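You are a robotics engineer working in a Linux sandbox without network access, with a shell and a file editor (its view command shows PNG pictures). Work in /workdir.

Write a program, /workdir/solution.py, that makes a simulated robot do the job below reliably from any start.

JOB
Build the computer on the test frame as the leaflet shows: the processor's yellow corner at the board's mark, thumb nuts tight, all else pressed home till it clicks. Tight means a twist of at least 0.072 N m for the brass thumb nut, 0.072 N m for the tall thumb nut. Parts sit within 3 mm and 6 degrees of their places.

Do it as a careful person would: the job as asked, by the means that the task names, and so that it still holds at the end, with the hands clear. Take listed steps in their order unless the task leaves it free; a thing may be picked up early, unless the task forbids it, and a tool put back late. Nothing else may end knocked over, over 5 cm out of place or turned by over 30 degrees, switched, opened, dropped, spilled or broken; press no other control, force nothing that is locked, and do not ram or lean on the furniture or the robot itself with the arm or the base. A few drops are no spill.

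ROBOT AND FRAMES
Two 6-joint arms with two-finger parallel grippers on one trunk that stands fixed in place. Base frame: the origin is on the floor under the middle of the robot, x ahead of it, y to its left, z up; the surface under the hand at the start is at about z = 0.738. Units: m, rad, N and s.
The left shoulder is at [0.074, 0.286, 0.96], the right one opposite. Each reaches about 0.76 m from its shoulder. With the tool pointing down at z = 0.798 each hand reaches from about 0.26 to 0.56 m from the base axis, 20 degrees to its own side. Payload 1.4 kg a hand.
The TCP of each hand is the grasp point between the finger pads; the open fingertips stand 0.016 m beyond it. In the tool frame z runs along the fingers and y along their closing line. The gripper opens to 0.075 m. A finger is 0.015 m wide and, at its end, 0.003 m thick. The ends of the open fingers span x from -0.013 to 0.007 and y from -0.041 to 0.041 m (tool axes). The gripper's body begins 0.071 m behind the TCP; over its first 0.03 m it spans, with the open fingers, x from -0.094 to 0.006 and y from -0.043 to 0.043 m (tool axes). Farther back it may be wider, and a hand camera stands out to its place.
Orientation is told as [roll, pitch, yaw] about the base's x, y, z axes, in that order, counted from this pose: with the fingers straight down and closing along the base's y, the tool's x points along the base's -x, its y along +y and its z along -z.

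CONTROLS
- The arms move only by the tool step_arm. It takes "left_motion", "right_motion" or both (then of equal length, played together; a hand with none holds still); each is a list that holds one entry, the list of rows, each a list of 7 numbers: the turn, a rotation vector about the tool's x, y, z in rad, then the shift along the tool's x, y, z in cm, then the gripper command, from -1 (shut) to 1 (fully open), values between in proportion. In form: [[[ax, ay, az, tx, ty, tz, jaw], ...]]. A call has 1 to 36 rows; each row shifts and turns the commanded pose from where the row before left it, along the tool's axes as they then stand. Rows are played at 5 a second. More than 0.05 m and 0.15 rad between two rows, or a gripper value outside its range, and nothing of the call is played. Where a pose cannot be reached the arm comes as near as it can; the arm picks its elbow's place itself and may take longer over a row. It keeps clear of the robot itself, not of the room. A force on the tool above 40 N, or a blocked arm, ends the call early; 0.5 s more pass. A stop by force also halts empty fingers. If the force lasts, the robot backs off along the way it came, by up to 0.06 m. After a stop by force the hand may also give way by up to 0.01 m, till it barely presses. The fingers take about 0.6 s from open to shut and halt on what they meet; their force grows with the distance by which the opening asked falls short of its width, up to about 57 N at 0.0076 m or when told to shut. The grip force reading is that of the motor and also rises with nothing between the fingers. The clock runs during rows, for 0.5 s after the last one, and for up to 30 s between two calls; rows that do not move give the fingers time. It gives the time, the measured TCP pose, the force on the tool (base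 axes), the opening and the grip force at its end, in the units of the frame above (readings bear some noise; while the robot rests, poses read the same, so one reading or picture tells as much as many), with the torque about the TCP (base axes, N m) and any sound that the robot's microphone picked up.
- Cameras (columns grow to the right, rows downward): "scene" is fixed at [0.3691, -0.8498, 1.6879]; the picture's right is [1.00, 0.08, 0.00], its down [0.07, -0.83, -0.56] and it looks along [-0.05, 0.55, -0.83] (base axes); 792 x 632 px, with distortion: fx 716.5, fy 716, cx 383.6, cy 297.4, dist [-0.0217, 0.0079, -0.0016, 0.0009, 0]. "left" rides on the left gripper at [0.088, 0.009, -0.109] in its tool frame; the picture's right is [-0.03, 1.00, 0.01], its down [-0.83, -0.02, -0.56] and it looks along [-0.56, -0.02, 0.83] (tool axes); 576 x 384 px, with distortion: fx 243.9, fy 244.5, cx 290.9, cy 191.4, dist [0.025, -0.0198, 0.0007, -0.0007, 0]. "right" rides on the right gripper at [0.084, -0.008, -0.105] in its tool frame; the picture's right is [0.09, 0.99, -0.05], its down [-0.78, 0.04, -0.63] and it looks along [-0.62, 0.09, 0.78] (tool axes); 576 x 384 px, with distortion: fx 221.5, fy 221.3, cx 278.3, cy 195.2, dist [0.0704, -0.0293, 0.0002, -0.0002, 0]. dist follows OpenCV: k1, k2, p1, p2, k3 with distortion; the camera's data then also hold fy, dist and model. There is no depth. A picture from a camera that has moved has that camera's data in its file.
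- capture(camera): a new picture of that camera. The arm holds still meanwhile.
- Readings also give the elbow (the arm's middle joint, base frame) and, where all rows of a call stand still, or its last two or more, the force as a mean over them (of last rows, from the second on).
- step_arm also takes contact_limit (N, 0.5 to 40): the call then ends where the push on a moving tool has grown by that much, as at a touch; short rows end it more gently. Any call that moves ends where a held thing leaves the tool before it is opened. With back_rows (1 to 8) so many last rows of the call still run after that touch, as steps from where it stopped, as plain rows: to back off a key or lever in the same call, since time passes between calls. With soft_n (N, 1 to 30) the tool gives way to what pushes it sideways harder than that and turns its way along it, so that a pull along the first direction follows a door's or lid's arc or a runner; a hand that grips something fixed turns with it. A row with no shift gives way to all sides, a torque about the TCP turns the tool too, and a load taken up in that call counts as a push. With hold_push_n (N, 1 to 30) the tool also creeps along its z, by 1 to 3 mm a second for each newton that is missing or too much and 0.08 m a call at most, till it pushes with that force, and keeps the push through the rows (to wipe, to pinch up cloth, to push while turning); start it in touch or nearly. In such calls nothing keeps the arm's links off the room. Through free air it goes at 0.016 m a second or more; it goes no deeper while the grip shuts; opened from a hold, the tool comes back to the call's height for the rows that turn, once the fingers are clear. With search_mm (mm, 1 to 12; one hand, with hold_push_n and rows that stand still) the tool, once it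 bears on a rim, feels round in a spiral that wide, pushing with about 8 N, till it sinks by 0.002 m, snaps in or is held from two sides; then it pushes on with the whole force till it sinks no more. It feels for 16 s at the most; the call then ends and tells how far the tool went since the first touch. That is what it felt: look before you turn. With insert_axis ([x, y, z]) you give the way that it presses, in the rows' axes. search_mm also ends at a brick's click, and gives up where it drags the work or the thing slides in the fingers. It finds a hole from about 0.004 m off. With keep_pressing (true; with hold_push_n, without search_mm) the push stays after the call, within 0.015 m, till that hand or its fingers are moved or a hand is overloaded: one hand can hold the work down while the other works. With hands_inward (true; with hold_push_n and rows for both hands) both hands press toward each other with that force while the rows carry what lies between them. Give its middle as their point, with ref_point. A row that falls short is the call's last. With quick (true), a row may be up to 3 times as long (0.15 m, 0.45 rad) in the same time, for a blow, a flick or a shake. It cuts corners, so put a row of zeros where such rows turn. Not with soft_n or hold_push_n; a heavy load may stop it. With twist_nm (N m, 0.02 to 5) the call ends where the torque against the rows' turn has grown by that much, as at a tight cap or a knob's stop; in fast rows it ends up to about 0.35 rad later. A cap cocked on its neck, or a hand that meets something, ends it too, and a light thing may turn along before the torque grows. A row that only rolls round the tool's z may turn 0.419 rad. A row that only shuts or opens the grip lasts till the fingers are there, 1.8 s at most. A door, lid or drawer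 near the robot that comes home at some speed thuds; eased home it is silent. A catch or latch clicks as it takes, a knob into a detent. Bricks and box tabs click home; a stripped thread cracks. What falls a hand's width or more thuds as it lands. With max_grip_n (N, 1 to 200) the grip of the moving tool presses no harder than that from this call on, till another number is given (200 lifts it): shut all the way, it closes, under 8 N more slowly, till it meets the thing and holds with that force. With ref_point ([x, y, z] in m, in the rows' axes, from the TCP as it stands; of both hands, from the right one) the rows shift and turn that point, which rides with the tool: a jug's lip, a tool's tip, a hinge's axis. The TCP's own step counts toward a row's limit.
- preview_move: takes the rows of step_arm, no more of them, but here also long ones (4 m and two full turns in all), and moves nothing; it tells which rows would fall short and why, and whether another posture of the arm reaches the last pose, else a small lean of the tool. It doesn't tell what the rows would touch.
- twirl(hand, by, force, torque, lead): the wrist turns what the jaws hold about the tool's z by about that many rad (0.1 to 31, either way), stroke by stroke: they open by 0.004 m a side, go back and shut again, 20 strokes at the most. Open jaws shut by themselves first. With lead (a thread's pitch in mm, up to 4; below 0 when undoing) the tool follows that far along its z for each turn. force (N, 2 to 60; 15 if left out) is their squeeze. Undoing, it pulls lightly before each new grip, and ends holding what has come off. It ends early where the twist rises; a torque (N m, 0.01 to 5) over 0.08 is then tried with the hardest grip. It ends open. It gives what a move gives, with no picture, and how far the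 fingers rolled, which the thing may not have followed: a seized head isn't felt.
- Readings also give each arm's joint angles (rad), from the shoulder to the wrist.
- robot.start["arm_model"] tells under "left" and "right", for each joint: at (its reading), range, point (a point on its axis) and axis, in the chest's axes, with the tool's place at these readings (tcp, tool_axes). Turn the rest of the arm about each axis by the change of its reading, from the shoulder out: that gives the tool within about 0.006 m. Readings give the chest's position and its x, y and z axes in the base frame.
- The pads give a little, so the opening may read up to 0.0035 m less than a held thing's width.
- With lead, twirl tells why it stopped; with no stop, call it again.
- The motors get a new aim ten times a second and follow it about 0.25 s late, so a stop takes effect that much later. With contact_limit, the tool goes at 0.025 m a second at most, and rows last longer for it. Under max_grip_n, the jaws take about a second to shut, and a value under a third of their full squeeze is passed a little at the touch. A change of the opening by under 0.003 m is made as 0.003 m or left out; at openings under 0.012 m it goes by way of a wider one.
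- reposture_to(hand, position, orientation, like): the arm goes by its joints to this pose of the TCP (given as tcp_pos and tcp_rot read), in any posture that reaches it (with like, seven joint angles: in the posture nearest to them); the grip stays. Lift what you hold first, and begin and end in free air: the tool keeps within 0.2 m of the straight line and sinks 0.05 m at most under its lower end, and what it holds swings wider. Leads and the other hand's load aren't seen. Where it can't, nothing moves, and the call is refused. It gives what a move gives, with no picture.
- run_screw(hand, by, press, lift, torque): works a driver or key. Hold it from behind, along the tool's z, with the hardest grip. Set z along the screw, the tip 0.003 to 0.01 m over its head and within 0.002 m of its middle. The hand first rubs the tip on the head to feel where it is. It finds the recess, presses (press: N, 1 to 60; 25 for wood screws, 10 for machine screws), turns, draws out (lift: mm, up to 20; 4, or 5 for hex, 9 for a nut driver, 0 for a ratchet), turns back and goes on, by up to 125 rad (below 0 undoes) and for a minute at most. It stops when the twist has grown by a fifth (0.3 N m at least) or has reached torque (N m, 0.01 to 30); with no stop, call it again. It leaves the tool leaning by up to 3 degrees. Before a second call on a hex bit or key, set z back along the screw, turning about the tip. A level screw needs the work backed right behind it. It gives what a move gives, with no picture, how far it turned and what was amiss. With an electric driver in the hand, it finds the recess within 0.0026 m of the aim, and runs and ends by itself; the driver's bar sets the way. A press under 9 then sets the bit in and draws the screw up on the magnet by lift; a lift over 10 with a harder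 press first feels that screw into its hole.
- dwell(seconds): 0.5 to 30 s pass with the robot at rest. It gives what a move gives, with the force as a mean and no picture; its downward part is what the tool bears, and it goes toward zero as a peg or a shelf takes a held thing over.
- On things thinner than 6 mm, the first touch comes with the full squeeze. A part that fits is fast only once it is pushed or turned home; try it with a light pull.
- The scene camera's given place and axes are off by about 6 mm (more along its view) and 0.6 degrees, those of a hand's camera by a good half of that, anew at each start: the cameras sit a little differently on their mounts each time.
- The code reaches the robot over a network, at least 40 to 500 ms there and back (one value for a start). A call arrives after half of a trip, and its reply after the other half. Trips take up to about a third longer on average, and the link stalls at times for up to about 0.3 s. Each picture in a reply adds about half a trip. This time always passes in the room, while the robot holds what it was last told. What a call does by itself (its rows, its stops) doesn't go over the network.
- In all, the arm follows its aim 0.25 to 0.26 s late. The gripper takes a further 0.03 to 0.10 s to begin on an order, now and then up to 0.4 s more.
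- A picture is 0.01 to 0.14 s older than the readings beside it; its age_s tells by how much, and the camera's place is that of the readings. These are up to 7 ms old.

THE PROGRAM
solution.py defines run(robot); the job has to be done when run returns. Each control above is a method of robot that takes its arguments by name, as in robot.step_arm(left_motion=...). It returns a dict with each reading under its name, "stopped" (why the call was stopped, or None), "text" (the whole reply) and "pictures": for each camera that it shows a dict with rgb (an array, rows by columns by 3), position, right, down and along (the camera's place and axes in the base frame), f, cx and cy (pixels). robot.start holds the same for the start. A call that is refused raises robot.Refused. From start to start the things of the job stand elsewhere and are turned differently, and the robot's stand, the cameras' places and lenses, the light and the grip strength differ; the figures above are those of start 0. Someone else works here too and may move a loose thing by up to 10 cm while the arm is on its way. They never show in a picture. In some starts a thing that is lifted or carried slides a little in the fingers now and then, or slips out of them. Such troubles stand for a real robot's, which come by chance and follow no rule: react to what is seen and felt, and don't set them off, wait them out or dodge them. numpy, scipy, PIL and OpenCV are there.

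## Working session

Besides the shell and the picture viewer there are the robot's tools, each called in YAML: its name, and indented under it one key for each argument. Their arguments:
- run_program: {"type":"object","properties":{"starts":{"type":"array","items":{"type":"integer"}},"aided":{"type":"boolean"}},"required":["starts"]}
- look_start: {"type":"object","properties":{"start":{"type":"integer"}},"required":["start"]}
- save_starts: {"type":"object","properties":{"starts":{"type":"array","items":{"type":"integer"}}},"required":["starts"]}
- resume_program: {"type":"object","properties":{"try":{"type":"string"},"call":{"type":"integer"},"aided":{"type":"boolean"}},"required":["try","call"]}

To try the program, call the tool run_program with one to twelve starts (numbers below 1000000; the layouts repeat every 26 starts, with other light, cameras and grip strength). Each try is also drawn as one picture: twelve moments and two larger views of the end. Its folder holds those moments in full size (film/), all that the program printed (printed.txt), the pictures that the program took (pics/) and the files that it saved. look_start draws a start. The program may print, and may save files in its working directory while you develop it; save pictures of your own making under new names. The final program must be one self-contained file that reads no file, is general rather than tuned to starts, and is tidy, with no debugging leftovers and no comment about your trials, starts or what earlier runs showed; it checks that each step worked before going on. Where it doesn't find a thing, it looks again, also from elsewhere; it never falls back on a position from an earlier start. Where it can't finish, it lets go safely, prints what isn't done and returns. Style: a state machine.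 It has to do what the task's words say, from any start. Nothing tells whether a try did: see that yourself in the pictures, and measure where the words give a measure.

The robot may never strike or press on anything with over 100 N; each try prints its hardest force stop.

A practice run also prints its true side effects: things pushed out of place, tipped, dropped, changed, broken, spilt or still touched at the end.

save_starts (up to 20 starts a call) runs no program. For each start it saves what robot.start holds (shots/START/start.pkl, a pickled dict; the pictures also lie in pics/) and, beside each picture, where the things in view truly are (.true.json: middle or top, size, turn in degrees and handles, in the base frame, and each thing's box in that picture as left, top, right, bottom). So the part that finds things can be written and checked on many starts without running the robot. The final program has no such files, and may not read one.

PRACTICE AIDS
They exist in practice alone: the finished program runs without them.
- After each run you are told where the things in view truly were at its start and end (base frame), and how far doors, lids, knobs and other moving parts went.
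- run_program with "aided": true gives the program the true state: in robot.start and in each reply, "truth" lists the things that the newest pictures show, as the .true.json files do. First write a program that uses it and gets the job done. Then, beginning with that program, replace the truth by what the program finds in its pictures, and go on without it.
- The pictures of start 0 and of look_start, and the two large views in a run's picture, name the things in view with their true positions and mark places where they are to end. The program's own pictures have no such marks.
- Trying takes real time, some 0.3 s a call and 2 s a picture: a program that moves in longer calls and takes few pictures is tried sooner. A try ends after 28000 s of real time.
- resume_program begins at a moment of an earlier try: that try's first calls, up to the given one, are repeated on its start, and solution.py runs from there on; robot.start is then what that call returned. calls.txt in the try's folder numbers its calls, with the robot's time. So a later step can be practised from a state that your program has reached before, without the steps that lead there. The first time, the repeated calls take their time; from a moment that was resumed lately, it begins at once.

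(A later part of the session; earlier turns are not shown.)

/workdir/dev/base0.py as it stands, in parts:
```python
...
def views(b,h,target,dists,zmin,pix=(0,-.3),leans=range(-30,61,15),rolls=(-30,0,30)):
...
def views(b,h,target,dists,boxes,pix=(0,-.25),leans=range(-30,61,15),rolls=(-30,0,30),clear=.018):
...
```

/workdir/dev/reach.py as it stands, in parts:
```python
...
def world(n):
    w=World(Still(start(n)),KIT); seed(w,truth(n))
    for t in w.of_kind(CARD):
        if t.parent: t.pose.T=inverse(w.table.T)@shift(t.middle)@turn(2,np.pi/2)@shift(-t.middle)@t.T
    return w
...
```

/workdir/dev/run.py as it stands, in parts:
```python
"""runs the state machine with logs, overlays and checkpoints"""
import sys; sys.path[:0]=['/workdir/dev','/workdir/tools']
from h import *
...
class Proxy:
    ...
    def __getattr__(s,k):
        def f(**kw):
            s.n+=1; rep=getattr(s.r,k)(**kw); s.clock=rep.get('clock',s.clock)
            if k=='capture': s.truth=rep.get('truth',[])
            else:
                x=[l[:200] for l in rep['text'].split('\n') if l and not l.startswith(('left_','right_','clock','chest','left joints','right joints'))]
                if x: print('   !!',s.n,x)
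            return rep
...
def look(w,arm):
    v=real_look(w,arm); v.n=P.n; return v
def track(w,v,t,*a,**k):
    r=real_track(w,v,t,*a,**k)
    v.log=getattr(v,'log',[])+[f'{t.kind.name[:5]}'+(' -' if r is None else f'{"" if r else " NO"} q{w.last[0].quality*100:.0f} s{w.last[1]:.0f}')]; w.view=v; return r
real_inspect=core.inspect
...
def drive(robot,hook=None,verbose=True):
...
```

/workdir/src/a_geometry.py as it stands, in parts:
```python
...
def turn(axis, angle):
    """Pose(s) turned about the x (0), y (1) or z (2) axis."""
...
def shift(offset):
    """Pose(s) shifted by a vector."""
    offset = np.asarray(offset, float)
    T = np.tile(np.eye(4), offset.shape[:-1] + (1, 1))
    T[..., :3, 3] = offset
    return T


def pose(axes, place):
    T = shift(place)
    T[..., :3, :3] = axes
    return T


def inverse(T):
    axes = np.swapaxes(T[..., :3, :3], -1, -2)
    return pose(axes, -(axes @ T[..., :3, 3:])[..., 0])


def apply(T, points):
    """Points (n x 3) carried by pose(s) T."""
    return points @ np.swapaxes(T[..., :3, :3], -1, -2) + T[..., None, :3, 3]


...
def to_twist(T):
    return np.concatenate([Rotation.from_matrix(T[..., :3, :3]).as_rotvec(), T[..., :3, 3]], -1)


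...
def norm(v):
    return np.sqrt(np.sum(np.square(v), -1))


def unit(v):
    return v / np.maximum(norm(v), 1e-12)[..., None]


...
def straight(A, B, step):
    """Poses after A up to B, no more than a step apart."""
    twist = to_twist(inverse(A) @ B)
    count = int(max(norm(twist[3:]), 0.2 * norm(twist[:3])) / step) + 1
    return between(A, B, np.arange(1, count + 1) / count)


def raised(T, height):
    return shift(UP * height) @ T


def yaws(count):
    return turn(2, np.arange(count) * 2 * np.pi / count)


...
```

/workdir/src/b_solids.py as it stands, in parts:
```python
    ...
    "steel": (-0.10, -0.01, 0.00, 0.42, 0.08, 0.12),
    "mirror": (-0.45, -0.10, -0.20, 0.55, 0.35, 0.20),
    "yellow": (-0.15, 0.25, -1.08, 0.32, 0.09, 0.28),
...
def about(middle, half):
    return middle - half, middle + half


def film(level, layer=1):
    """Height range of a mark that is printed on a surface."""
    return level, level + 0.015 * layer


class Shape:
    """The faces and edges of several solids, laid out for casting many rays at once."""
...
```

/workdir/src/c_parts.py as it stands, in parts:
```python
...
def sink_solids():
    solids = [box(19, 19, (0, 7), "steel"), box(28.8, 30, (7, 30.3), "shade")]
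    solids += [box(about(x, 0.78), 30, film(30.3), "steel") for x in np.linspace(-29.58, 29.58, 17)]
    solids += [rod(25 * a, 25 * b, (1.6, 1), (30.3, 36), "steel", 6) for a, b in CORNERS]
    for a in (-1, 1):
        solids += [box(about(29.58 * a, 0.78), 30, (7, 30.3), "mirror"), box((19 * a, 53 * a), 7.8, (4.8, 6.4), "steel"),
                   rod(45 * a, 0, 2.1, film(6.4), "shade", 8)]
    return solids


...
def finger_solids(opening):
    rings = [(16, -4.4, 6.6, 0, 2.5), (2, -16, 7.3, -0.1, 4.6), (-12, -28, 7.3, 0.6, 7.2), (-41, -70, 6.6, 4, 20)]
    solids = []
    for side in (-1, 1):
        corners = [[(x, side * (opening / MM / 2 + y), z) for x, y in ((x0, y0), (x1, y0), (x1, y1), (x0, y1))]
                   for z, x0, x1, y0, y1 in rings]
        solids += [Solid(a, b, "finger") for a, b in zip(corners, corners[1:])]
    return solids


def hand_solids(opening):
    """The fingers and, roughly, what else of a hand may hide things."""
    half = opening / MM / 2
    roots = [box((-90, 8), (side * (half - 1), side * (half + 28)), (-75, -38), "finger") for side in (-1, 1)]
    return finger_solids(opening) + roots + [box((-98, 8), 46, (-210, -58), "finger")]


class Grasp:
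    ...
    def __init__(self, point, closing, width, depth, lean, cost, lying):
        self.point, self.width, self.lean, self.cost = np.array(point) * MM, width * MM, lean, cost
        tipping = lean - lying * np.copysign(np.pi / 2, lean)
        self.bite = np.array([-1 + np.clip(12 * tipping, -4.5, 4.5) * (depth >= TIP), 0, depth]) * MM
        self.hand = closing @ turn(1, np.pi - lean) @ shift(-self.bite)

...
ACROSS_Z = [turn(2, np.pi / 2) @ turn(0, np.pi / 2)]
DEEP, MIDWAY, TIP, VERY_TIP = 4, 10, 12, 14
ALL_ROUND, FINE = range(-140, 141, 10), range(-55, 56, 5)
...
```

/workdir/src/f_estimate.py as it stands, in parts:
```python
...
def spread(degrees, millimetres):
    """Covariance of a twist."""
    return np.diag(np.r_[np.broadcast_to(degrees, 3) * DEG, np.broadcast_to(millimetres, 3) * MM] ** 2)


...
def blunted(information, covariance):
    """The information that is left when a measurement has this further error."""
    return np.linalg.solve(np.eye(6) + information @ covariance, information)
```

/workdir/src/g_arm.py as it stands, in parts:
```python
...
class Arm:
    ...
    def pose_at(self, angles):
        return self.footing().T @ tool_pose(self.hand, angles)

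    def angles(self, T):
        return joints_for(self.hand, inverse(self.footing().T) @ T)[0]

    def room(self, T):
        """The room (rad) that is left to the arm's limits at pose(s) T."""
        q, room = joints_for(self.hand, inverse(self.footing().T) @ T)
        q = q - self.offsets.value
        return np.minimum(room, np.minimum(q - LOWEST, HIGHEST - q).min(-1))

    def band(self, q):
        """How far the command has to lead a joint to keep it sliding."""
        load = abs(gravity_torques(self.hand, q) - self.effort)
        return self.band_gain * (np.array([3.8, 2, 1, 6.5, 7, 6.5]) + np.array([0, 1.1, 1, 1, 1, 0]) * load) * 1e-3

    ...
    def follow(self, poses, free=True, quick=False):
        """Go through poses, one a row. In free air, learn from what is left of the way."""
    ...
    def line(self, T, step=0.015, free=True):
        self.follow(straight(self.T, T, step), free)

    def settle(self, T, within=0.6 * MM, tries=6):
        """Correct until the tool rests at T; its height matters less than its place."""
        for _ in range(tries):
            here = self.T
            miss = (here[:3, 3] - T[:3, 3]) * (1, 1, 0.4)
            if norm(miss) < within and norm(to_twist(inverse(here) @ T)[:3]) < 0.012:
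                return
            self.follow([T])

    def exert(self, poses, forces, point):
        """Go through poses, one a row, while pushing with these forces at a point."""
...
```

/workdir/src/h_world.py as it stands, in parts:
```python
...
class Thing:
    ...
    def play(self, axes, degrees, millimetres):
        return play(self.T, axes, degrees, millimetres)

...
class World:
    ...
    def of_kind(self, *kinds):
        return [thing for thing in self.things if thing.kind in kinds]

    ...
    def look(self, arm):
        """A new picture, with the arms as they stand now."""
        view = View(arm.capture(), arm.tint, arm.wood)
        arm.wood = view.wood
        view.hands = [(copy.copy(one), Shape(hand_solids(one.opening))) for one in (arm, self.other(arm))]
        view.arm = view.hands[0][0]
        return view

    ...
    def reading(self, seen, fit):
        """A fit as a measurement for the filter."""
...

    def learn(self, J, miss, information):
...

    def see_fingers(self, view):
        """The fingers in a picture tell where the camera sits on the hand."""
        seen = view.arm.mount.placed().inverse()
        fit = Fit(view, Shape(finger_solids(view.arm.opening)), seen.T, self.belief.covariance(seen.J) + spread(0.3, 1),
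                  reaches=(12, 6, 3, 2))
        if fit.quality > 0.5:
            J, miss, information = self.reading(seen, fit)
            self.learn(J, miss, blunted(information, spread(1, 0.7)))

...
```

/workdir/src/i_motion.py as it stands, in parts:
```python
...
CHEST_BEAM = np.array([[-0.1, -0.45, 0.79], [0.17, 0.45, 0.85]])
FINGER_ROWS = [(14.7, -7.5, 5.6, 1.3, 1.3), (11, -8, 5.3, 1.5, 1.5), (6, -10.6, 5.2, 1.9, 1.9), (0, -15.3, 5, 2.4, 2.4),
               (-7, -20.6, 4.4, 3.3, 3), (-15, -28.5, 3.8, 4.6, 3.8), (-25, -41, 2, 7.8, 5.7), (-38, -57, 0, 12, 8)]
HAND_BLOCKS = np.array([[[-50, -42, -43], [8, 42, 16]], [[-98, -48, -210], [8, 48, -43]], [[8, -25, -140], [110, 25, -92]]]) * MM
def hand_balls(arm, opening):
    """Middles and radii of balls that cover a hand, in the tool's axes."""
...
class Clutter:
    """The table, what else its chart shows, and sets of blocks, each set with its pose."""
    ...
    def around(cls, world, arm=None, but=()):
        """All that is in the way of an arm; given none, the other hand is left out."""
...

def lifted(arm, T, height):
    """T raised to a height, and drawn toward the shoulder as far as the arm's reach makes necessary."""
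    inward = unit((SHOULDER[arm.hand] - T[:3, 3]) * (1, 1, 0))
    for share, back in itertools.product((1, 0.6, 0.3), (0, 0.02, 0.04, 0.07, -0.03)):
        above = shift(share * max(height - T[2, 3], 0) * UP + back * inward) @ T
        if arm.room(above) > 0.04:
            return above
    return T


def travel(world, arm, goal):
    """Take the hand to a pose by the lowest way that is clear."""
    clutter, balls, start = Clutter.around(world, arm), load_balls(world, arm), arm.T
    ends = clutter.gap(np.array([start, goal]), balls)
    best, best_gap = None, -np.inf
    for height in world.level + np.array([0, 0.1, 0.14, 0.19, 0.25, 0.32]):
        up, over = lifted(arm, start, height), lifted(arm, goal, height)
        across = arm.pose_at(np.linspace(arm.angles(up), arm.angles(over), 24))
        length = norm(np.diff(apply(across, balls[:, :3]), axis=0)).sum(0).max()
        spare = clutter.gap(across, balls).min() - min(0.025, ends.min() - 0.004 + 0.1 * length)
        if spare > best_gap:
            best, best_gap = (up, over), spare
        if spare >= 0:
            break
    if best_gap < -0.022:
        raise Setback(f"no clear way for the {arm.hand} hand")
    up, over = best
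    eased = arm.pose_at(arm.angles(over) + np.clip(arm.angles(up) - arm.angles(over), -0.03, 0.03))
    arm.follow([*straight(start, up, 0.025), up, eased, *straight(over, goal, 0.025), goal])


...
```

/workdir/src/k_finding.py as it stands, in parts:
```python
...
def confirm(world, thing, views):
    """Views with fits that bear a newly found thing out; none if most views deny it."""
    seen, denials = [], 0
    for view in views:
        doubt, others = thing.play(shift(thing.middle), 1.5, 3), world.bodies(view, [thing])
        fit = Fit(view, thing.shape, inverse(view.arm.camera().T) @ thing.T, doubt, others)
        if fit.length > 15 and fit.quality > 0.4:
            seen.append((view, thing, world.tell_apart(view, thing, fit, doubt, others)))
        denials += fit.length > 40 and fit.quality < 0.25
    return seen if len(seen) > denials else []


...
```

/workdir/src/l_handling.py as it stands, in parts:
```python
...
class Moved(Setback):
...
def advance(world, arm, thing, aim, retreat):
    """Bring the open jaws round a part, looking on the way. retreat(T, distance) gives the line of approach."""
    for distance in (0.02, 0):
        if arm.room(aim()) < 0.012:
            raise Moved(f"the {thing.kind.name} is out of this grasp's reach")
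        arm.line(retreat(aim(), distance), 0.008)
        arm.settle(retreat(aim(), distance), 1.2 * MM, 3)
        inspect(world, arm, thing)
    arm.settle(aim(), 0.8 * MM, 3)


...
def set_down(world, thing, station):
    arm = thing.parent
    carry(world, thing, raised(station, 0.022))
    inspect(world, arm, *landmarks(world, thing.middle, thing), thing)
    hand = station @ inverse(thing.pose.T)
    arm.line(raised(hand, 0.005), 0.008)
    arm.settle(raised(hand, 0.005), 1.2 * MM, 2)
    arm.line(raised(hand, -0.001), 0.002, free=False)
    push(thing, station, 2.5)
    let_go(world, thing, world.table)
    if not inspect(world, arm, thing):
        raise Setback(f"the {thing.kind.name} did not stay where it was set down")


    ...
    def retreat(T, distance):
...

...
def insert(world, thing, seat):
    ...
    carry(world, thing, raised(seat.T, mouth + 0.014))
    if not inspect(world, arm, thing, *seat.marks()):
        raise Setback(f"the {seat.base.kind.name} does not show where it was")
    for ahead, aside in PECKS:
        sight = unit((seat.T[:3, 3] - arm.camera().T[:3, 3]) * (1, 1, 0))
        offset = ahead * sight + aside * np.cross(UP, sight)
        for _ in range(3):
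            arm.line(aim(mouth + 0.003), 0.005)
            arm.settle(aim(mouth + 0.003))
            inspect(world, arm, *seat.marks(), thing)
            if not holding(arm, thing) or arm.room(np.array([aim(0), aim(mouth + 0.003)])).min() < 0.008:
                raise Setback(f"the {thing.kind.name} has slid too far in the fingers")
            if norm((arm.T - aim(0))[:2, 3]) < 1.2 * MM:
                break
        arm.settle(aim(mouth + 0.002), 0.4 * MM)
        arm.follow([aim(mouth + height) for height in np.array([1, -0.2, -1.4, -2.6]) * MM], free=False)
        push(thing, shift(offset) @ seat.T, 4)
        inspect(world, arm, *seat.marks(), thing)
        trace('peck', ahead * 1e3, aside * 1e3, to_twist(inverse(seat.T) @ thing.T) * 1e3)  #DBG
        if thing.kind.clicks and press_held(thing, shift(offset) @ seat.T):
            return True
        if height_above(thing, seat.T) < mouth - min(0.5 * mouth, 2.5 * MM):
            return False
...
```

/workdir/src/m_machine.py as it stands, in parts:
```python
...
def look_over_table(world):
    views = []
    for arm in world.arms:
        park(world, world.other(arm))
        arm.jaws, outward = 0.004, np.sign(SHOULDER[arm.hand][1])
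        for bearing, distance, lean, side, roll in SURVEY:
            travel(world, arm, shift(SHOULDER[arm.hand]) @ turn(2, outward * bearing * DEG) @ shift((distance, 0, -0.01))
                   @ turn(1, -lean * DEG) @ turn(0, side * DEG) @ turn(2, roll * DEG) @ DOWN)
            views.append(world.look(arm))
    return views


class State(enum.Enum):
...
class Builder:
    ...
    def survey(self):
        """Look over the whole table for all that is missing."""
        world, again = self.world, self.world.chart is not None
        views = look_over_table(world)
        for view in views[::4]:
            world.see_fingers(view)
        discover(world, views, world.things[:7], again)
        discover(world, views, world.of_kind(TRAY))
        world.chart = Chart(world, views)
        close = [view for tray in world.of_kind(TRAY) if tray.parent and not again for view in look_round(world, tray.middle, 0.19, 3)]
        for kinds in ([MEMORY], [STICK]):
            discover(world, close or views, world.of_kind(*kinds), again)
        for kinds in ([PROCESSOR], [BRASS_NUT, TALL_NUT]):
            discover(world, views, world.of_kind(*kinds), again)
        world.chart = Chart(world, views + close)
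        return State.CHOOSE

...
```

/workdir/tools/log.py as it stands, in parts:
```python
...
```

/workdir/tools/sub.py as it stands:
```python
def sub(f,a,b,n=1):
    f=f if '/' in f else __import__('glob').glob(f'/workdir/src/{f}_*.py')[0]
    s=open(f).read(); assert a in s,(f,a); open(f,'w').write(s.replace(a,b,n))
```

View /workdir/v/a.png

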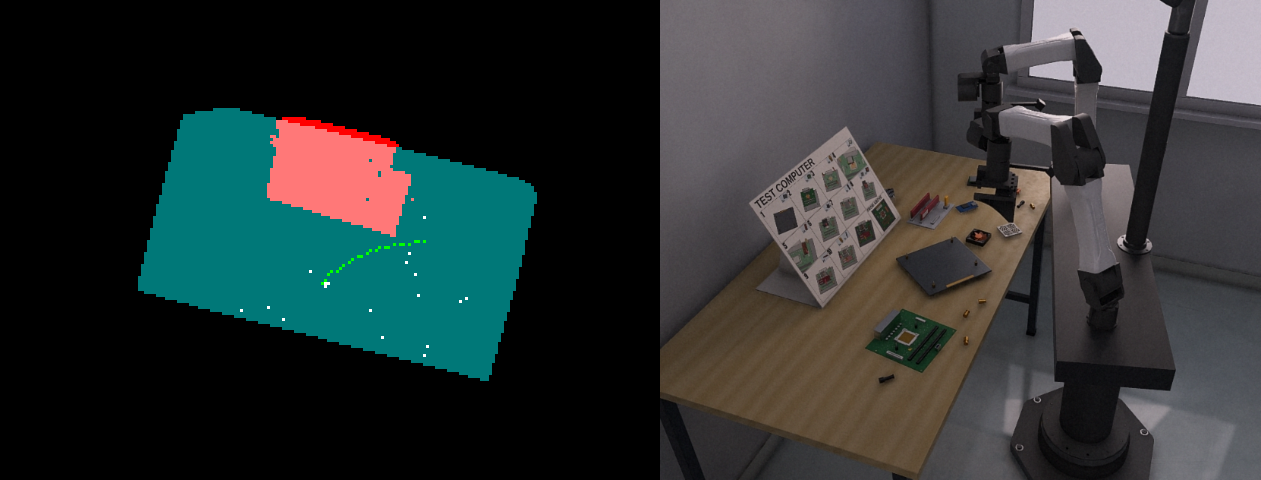

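```bash
cd /workdir && cat > /tmp/e.py <<'E'
import sys; sys.path[:0]=['/workdir/tools']
from sub import sub
sub('c','[(16, -4.4, 6.6, 0, 2.5), (2, -16, 7.3, -0.1, 4.6), (-12, -28, 7.3, 0.6, 7.2), (-41, -70, 6.6, 4, 20)]','[(14, -4.4, 6.6, 0, 2.5), (0, -16, 7.3, -0.1, 4.6), (-14, -28, 7.3, 0.6, 7.2), (-43, -70, 6.6, 4, 20)]')
sub('c','''def hand_solids(opening):
    """The fingers and, roughly, what else of a hand may hide things."""
    half = opening / MM / 2
    roots = [box((-90, 8), (side * (half - 1), side * (half + 28)), (-75, -38), "finger") for side in (-1, 1)]
    return finger_solids(opening) + roots + [box((-98, 8), 46, (-210, -58), "finger")]''','''def palm_solids(opening):
    """Roughly, what else of a hand may hide things."""
    half = opening / MM / 2
    roots = [box((-90, 8), (side * (half - 1), side * (half + 28)), (-75, -39), "finger") for side in (-1, 1)]
    return roots + [box((-98, 8), 46, (-210, -58), "finger")]''')
sub('h','Shape(hand_solids(one.opening))','Shape(finger_solids(one.opening) + palm_solids(one.opening))')
sub('h','''                  reaches=(12, 6, 3, 2))
        if fit.quality > 0.5:
            J, miss, information = self.reading(seen, fit)
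            self.learn(J, miss, blunted(information, spread(1, 0.7)))''','''                  [(Shape(palm_solids(view.arm.opening)), seen.T)], (12, 6, 3, 2))
        self.last = fit, 0, 0  #DBG
        if fit.quality > 0.55:
            J, miss, information = self.reading(seen, fit)
            self.learn(J, miss, blunted(information, play(np.eye(4), shift((0, 0, 0.012)), 1.2, 0.4)))''')
sub('c','DEEP, MIDWAY, TIP, VERY_TIP = 4, 10, 12, 14','DEEP, MIDWAY, TIP, VERY_TIP, END = 2, 8, 10, 12, 14')
sub('c','np.array([-1 + np.clip(12 * tipping, -4.5, 4.5) * (depth >= TIP), 0, depth]) * MM','np.array([-1 + np.clip(2.7 * tipping, -1, 1) * (depth - 1) / 2 * (depth >= TIP), 0, depth]) * MM')
sub('i','''FINGER_ROWS = [(14.7, -7.5, 5.6, 1.3, 1.3), (11, -8, 5.3, 1.5, 1.5), (6, -10.6, 5.2, 1.9, 1.9), (0, -15.3, 5, 2.4, 2.4),
               (-7, -20.6, 4.4, 3.3, 3), (-15, -28.5, 3.8, 4.6, 3.8), (-25, -41, 2, 7.8, 5.7), (-38, -57, 0, 12, 8)]''','''FINGER_ROWS = [(12.7, -7.5, 5.6, 1.3, 1.3), (9, -8, 5.3, 1.5, 1.5), (4, -10.6, 5.2, 1.9, 1.9), (-2, -15.3, 5, 2.4, 2.4),
               (-9, -20.6, 4.4, 3.3, 3), (-17, -28.5, 3.8, 4.6, 3.8), (-27, -41, 2, 7.8, 5.7), (-40, -57, 0, 12, 8)]''')
sub('c','''    solids = [box(19, 19, (0, 7), "steel"), box(28.8, 30, (7, 30.3), "shade")]
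    solids += [box(about(x, 0.78), 30, film(30.3), "steel") for x in np.linspace(-29.58, 29.58, 17)]
''','''    solids = [box(19, 19, (0, 7), "steel"), box(30.3, 30, (7, 30.3), "mirror"), box(30.3, 30, film(30.3), "fins")]
''')
sub('c','''        solids += [box(about(29.58 * a, 0.78), 30, (7, 30.3), "mirror"), box((19 * a, 53 * a), 7.8, (4.8, 6.4), "steel"),
                   rod(45 * a, 0, 2.1, film(6.4), "shade", 8)]''','''        solids += [box((19 * a, 53 * a), 7.8, (4.8, 6.4), "steel"), rod(45 * a, 0, 2.1, film(6.4), "shade", 8)]''')
sub('b','''    "mirror":''','''    "fins": (-0.40, 0.00, 0.00, 0.42, 0.08, 0.12),
    "mirror":''')
sub('i','''    best, best_gap = None, -np.inf
    for height in world.level + np.array([0, 0.1, 0.14, 0.19, 0.25, 0.32]):
        up, over = lifted(arm, start, height), lifted(arm, goal, height)
        across = arm.pose_at(np.linspace(arm.angles(up), arm.angles(over), 24))
''','''    best, best_gap, bulge = None, -np.inf, np.clip(2 - abs(np.linspace(-2, 2, 25)), 0, 1)[:, None]
    for tuck, height in itertools.product((0, 0.07, 0.14), world.level + np.array([0, 0.1, 0.14, 0.19, 0.25, 0.32])):
        up, over = lifted(arm, start, height), lifted(arm, goal, height)
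        across = arm.pose_at(np.linspace(arm.angles(up), arm.angles(over), 25))
        across = arm.nearest(shift(tuck * bulge * inward(arm, across)) @ across)
''')
sub('i','''            best, best_gap = (up, over), spare''','''            best, best_gap = [up, *across[3:-1:3], over] if tuck else [up, over], spare''')
sub('i','''    up, over = best
    eased = arm.pose_at(arm.angles(over) + np.clip(arm.angles(up) - arm.angles(over), -0.03, 0.03))
    arm.follow([*straight(start, up, 0.025), up, eased, *straight(over, goal, 0.025), goal])''','''    *way, over = best
    eased = arm.pose_at(arm.angles(over) + np.clip(arm.angles(way[-1]) - arm.angles(over), -0.03, 0.03))
    arm.follow([*straight(start, way[0], 0.025), *way, eased, *straight(over, goal, 0.025), goal])''')
sub('i','''def lifted(arm, T, height):
    """T raised to a height, and drawn toward the shoulder as far as the arm's reach makes necessary."""
    inward = unit((SHOULDER[arm.hand] - T[:3, 3]) * (1, 1, 0))
    for share, back in itertools.product((1, 0.6, 0.3), (0, 0.02, 0.04, 0.07, -0.03)):
        above = shift(share * max(height - T[2, 3], 0) * UP + back * inward) @ T
        if arm.room(above) > 0.04:
            return above
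    return T''','''def inward(arm, T):
    return unit((SHOULDER[arm.hand] - T[..., :3, 3]) * (1, 1, 0))


def lifted(arm, T, height):
    """T raised to a height, and drawn toward the shoulder as far as the arm's reach makes necessary."""
    rise = max(height - T[2, 3], 0)
    for share, back in itertools.product((1, 0.6, 0.3), (0, 0.02, 0.04, 0.07, -0.03)):
        above = shift(share * rise * UP + back * inward(arm, T)) @ T
        if abs(back) <= 0.6 * share * rise and arm.room(above) > 0.015:
            return above
    return arm.nearest(raised(T, rise))''')
sub('g','''    def band(self, q):''','''    def nearest(self, T):
        """Pose(s) as close to T as the arm's limits allow."""
        return self.pose_at(np.clip(self.angles(T), LOWEST + self.offsets.value + 0.02, HIGHEST + self.offsets.value - 0.02))

    def band(self, q):''')
sub('g','''    def settle(self, T, within=0.6 * MM, tries=6):
        """Correct until the tool rests at T; its height matters less than its place."""
        for _ in range(tries):
            here = self.T
            miss = (here[:3, 3] - T[:3, 3]) * (1, 1, 0.4)
            if norm(miss) < within and norm(to_twist(inverse(here) @ T)[:3]) < 0.012:''','''    def settle(self, T, aside, above, tries=6):
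        """Correct until the tool rests at T, within so many millimetres."""
        for _ in range(tries):
            here = self.T
            miss = (here[:3, 3] - T[:3, 3]) / (aside, aside, above)
            if norm(miss) < MM and norm(to_twist(inverse(here) @ T)[:3]) < 0.012:''')
sub('l','arm.settle(retreat(aim(), distance), 1.2 * MM, 3)','arm.settle(retreat(aim(), distance), 1.2, 2.5, 3)')
sub('l','    arm.settle(aim(), 0.8 * MM, 3)','    arm.settle(aim(), 1, 0.6)')
sub('l','arm.settle(raised(hand, 0.005), 1.2 * MM, 2)','arm.settle(raised(hand, 0.005), 1.5, 3, 2)')
sub('l','arm.settle(aim(mouth + 0.003))','arm.settle(aim(mouth + 0.003), 1, 2, 3)')
sub('l','arm.settle(aim(mouth + 0.002), 0.4 * MM)','arm.settle(aim(mouth + 0.002), 0.45, 1.4)')
sub('m','arm.jaws, outward = 0.004,','arm.jaws, outward = 0.06,')
sub('m','for view in views[::4]:','for view in views:')
sub('/workdir/dev/run.py',"'left joints','right joints'))]","'left joints','right joints','stops so far'))]")
E
python /tmp/e.py; grep -n hand_solids -r src dev tools | head; cat > solution.py <<'E'
import sys; sys.path[:0]=['/workdir/dev']
from run import *
real=World.see_fingers; log=[]
def sf(w,v):
    real(w,v); log.append((v.arm.hand,w.last[0]))
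World.see_fingers=sf
def hook(b,state):
    if state is not State.CHOOSE: return
    w=b.world; F=w.of_kind(FRAME)[0]; tip=shift((.001,0,.014))
    for a in w.arms:
        D=np.array([np.r_[f.quality*.1,to_twist(inverse(inverse(a.mount.T)@tip)@f.pose@tip)] for h,f in log if h==a.hand])*1e3
        print('fingers',a.hand,'q',D[:,0].round(),'mean',np.median(D[:,1:],0).round(1),'sd',D[:,1:].std(0).round(1))
    core.inspect=real_inspect
    for a in w.arms:
        out=''
        for lean in (0,10,-10,25,-25,45,-45):
            P=apply(F.T,np.array([(x,y,13.2) for x in (-50,0,50) for y in (-50,0,50)])*MM*w.size)
            H=(shift(P)[:,None]@yaws(24)@turn(1,np.pi-lean*DEG)@shift((-.005*np.sign(lean),0,-.014))).reshape(-1,4,4)
            ok=np.minimum(np.minimum(a.room(H),a.room(raised(H,.03))),.3)-(Clutter.around(w).gap(raised(H,.008),hand_balls(a,.0))<.004)-norm(H[:,:3,3]-SHOULDER[a.hand])*.1
            if ok.max()<0: continue
            T=H[ok.argmax()]; a.jaws=0.001; go(w,a,raised(T,.02)); real_inspect(w,a,F); a.line(raised(T,.004),.005); a.settle(raised(T,.004),1,1,3)
            a.line(raised(T,-.002),.0015,free=False)
            for k in range(2): a.exert([a.T],[-3*UP],apply(T,np.array([[.005*np.sign(lean),0,.014]]))[0])
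            v=w.look(a); w.track(v,F); X=inverse(w.last[0].pose)@inverse(a.mount.T)
            c=Shape(finger_solids(a.opening)).corners
            out+=' l%d: %.1f/%.1f'%(lean,(apply(X,c)[:,2].min()-.0132*w.size)*1e3,(apply(inverse(F.T)@a.T,c)[:,2].min()-.0132*w.size)*1e3)
            a.line(raised(T,.03))
        print('touch',a.hand,out,flush=True)
    return State.DONE
def run(robot): drive(robot,hook)
E
python -c "import solution"
```

```text
(no output)
```

run_program:
  starts: [6,11,16]
  aided: true

```text
start 6: the program ran to its end; ended at 301 s after 153 calls; force stops 0; side effects: none; picture: runs/032_start6/film.png
truly, at the start (base frame, m): test frame middle [0.456, 0.007, 0.766], turned 38.0 degrees; mainboard middle [0.498, 0.291, 0.764], turned -114.0 degrees; processor middle [0.409, -0.463, 0.761], turned -84.0 degrees; heat sink middle [0.68, -0.316, 0.766], turned -75.0 degrees; brass thumb nut middle [0.338, 0.143, 0.755], turned -166.0 degrees; brass thumb nut middle [0.375, 0.195, 0.755], turned -108.0 degrees; brass thumb nut middle [0.367, 0.291, 0.755], turned 96.0 degrees; brass thumb nut middle [0.215, -0.322, 0.755], turned 112.0 degrees; storage module middle [0.282, -0.407, 0.756], turned 78.0 degrees; tall thumb nut middle [0.252, -0.331, 0.755], turned 63.0 degrees; tall thumb nut middle [0.532, 0.425, 0.755], turned -149.0 degrees; cooling fan middle [0.37, -0.136, 0.756], turned -22.0 degrees; fan guard middle [0.281, -0.183, 0.754], turned -59.0 degrees; memory module middle [0.531, -0.258, 0.768], turned -108.0 degrees; memory module middle [0.561, -0.268, 0.768], turned 72.0 degrees; network card middle [0.418, -0.3, 0.753], turned 33.0 degrees
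truly, at the end (base frame, m): test frame middle [0.456, 0.007, 0.766], turned 38.0 degrees; mainboard middle [0.498, 0.291, 0.764], turned -114.0 degrees; processor middle [0.409, -0.463, 0.761], turned -84.0 degrees; heat sink middle [0.68, -0.316, 0.766], turned -75.0 degrees; brass thumb nut middle [0.338, 0.143, 0.755], turned -166.0 degrees; brass thumb nut middle [0.375, 0.195, 0.755], turned -108.0 degrees; brass thumb nut middle [0.367, 0.291, 0.755], turned 96.0 degrees; brass thumb nut middle [0.215, -0.322, 0.755], turned 112.0 degrees; storage module middle [0.282, -0.407, 0.756], turned 78.0 degrees; tall thumb nut middle [0.252, -0.331, 0.755], turned 63.0 degrees; tall thumb nut middle [0.532, 0.425, 0.755], turned -149.0 degrees; cooling fan middle [0.37, -0.136, 0.756], turned -22.0 degrees; fan guard middle [0.281, -0.183, 0.754], turned -59.0 degrees; memory module middle [0.531, -0.258, 0.768], turned -108.0 degrees; memory module middle [0.561, -0.268, 0.768], turned 72.0 degrees; network card middle [0.418, -0.3, 0.753], turned 33.0 degrees

start 11: the program ran to its end; ended at 263 s after 158 calls; force stops 0; side effects: none; picture: runs/032_start11/film.png
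truly, at the start (base frame, m): test frame middle [0.457, -0.063, 0.75], turned 164.0 degrees; mainboard middle [0.605, 0.188, 0.748], turned 175.0 degrees; processor middle [0.289, -0.25, 0.745], turned -82.0 degrees; heat sink middle [0.497, -0.576, 0.75], turned -90.0 degrees; brass thumb nut middle [0.336, 0.039, 0.739], turned -65.0 degrees; brass thumb nut middle [0.294, -0.407, 0.739], turned -142.0 degrees; brass thumb nut middle [0.451, 0.093, 0.739], turned -125.0 degrees; brass thumb nut middle [0.256, -0.319, 0.739], turned -102.0 degrees; storage module middle [0.424, -0.456, 0.74], turned 35.0 degrees; tall thumb nut middle [0.46, 0.268, 0.738], turned 145.0 degrees; tall thumb nut middle [0.363, 0.13, 0.738], turned -146.0 degrees; cooling fan middle [0.373, -0.363, 0.74], turned -53.0 degrees; fan guard middle [0.3, -0.509, 0.737], turned 171.0 degrees; memory module middle [0.518, -0.351, 0.752], turned 102.0 degrees; memory module middle [0.55, -0.344, 0.752], turned 102.0 degrees; network card middle [0.399, -0.219, 0.737], turned -142.0 degrees
truly, at the end (base frame, m): test frame middle [0.457, -0.063, 0.75], turned 164.0 degrees; mainboard middle [0.605, 0.188, 0.748], turned 175.0 degrees; processor middle [0.289, -0.25, 0.745], turned -82.0 degrees; heat sink middle [0.497, -0.576, 0.75], turned -90.0 degrees; brass thumb nut middle [0.336, 0.039, 0.739], turned -65.0 degrees; brass thumb nut middle [0.294, -0.407, 0.739], turned -142.0 degrees; brass thumb nut middle [0.451, 0.093, 0.739], turned -125.0 degrees; brass thumb nut middle [0.256, -0.319, 0.739], turned -102.0 degrees; storage module middle [0.424, -0.456, 0.74], turned 35.0 degrees; tall thumb nut middle [0.46, 0.268, 0.738], turned 145.0 degrees; tall thumb nut middle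 [0.363, 0.13, 0.738], turned -146.0 degrees; cooling fan middle [0.373, -0.363, 0.74], turned -53.0 degrees; fan guard middle [0.3, -0.509, 0.737], turned 171.0 degrees; memory module middle [0.518, -0.351, 0.752], turned 102.0 degrees; memory module middle [0.55, -0.344, 0.752], turned 102.0 degrees; network card middle [0.399, -0.219, 0.737], turned -142.0 degrees

start 16: the program ran to its end; ended at 311 s after 171 calls; force stops 0; side effects: none; picture: runs/032_start16/film.png
truly, at the start (base frame, m): test frame middle [0.505, 0.079, 0.755], turned -109.0 degrees; mainboard middle [0.599, 0.394, 0.753], turned 113.0 degrees; processor middle [0.506, -0.54, 0.752], turned 94.0 degrees; heat sink middle [0.449, -0.127, 0.755], turned -17.0 degrees; brass thumb nut middle [0.346, 0.13, 0.744], turned -39.0 degrees; brass thumb nut middle [0.315, 0.177, 0.744], turned -137.0 degrees; brass thumb nut middle [0.46, 0.387, 0.744], turned 88.0 degrees; brass thumb nut middle [0.315, -0.179, 0.744], turned -25.0 degrees; storage module middle [0.352, -0.315, 0.745], turned -158.0 degrees; tall thumb nut middle [0.417, -0.202, 0.744], turned 18.0 degrees; tall thumb nut middle [0.39, 0.385, 0.744], turned 148.0 degrees; cooling fan middle [0.604, -0.356, 0.745], turned 79.0 degrees; fan guard middle [0.483, -0.373, 0.743], turned -40.0 degrees; memory module middle [0.59, -0.206, 0.757], turned 113.0 degrees; memory module middle [0.619, -0.194, 0.757], turned 113.0 degrees; network card middle [0.321, -0.1, 0.743], turned 91.0 degrees
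truly, at the end (base frame, m): test frame middle [0.505, 0.079, 0.755], turned -109.0 degrees; mainboard middle [0.599, 0.394, 0.753], turned 113.0 degrees; processor middle [0.506, -0.54, 0.752], turned 94.0 degrees; heat sink middle [0.449, -0.127, 0.755], turned -17.0 degrees; brass thumb nut middle [0.346, 0.13, 0.744], turned -39.0 degrees; brass thumb nut middle [0.315, 0.177, 0.744], turned -137.0 degrees; brass thumb nut middle [0.46, 0.387, 0.744], turned 88.0 degrees; brass thumb nut middle [0.315, -0.179, 0.744], turned -25.0 degrees; storage module middle [0.352, -0.315, 0.745], turned -158.0 degrees; tall thumb nut middle [0.417, -0.202, 0.744], turned 18.0 degrees; tall thumb nut middle [0.39, 0.385, 0.744], turned 148.0 degrees; cooling fan middle [0.604, -0.356, 0.745], turned 79.0 degrees; fan guard middle [0.483, -0.373, 0.743], turned -40.0 degrees; memory module middle [0.59, -0.206, 0.757], turned 113.0 degrees; memory module middle [0.619, -0.194, 0.757], turned 113.0 degrees; network card middle [0.321, -0.1, 0.743], turned 91.0 degrees
```

```bash
cd /workdir && for s in 6 11 16; do python tools/log.py $s; done
```

```text
runs/032_start6
@2 t0 real1 SURVEY
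scale 0.943 missing []
fingers left q [49 63 57 73 64 59 72 63 61 58] mean [3.4 -4.3 -3 -0.1 0 -0.1] sd [2 0.8 2 0.1 0.1 0.1]
fingers right q [60 56 63 75 58 54 61 61 69 55] mean [-0.5 -3.3 1.5 0 -0.1 -0.1] sd [1.9 1.1 2.7 0.1 0.1 0.2]
touch left l0: 2.5/2.5 l10: 1.9/2.2 l-10: 2.8/3.1 l25: 1.7/1.6 l-25: 3.2/3.1 l45: 1.6/1.6
touch right l0: 2.1/2.2 l10: 2.4/2.2 l-10: 2.4/2.5 l25: 1.6/1.7 l-25: 2.5/2.7 l45: 1.6/1.6
END @153 t301 real220
runs/032_start11
@2 t0 real1 SURVEY
scale 0.972 missing []
fingers left q [50 56 65 77 59 66 78 74 69 65] mean [3.1 -4.3 -4.4 -0 0.1 -0] sd [1.5 1.3 1.8 0.1 0 0.1]
fingers right q [74 58 56 74 71 54 57 71 72 61] mean [-0.5 -6.2 2.6 -0 0 -0.1] sd [1.9 1.8 2.7 0.1 0.1 0.2]
touch left l0: 2.2/1.9 l10: 2.0/2.1 l-10: 1.0/1.3 l25: 1.6/1.7 l-25: 3.3/2.6 l45: 1.4/1.4
touch right l0: 2.0/2.0 l10: 2.0/2.0 l-10: 1.8/2.1 l25: 1.5/1.5 l-25: 2.3/2.6 l45: 1.2/1.3
END @158 t263 real206
runs/032_start16
@2 t0 real1 SURVEY
scale 0.925 missing []
fingers left q [62 62 63 63 68 63 69 72 74 66] mean [0.2 -5.6 1.3 -0 0 -0.1] sd [1.6 1.6 1.4 0.1 0 0.2]
fingers right q [60 48 57 69 69 57 74 73 68 76] mean [0.3 -2.7 0.2 -0.1 0 -0.1] sd [2.8 2.7 2.4 0.2 0.1 0.2]
touch left l0: 1.3/1.4 l10: 0.9/1.4 l-10: 1.0/1.5 l25: 1.9/1.8 l-25: 2.2/2.4 l45: 1.9/1.9
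touch right l0: 2.7/2.5 l10: 1.4/1.4 l-10: 1.6/2.4 l25: 1.7/2.0 l-25: 1.6/2.7 l45: 1.5/1.4
END @171 t311 real226
```

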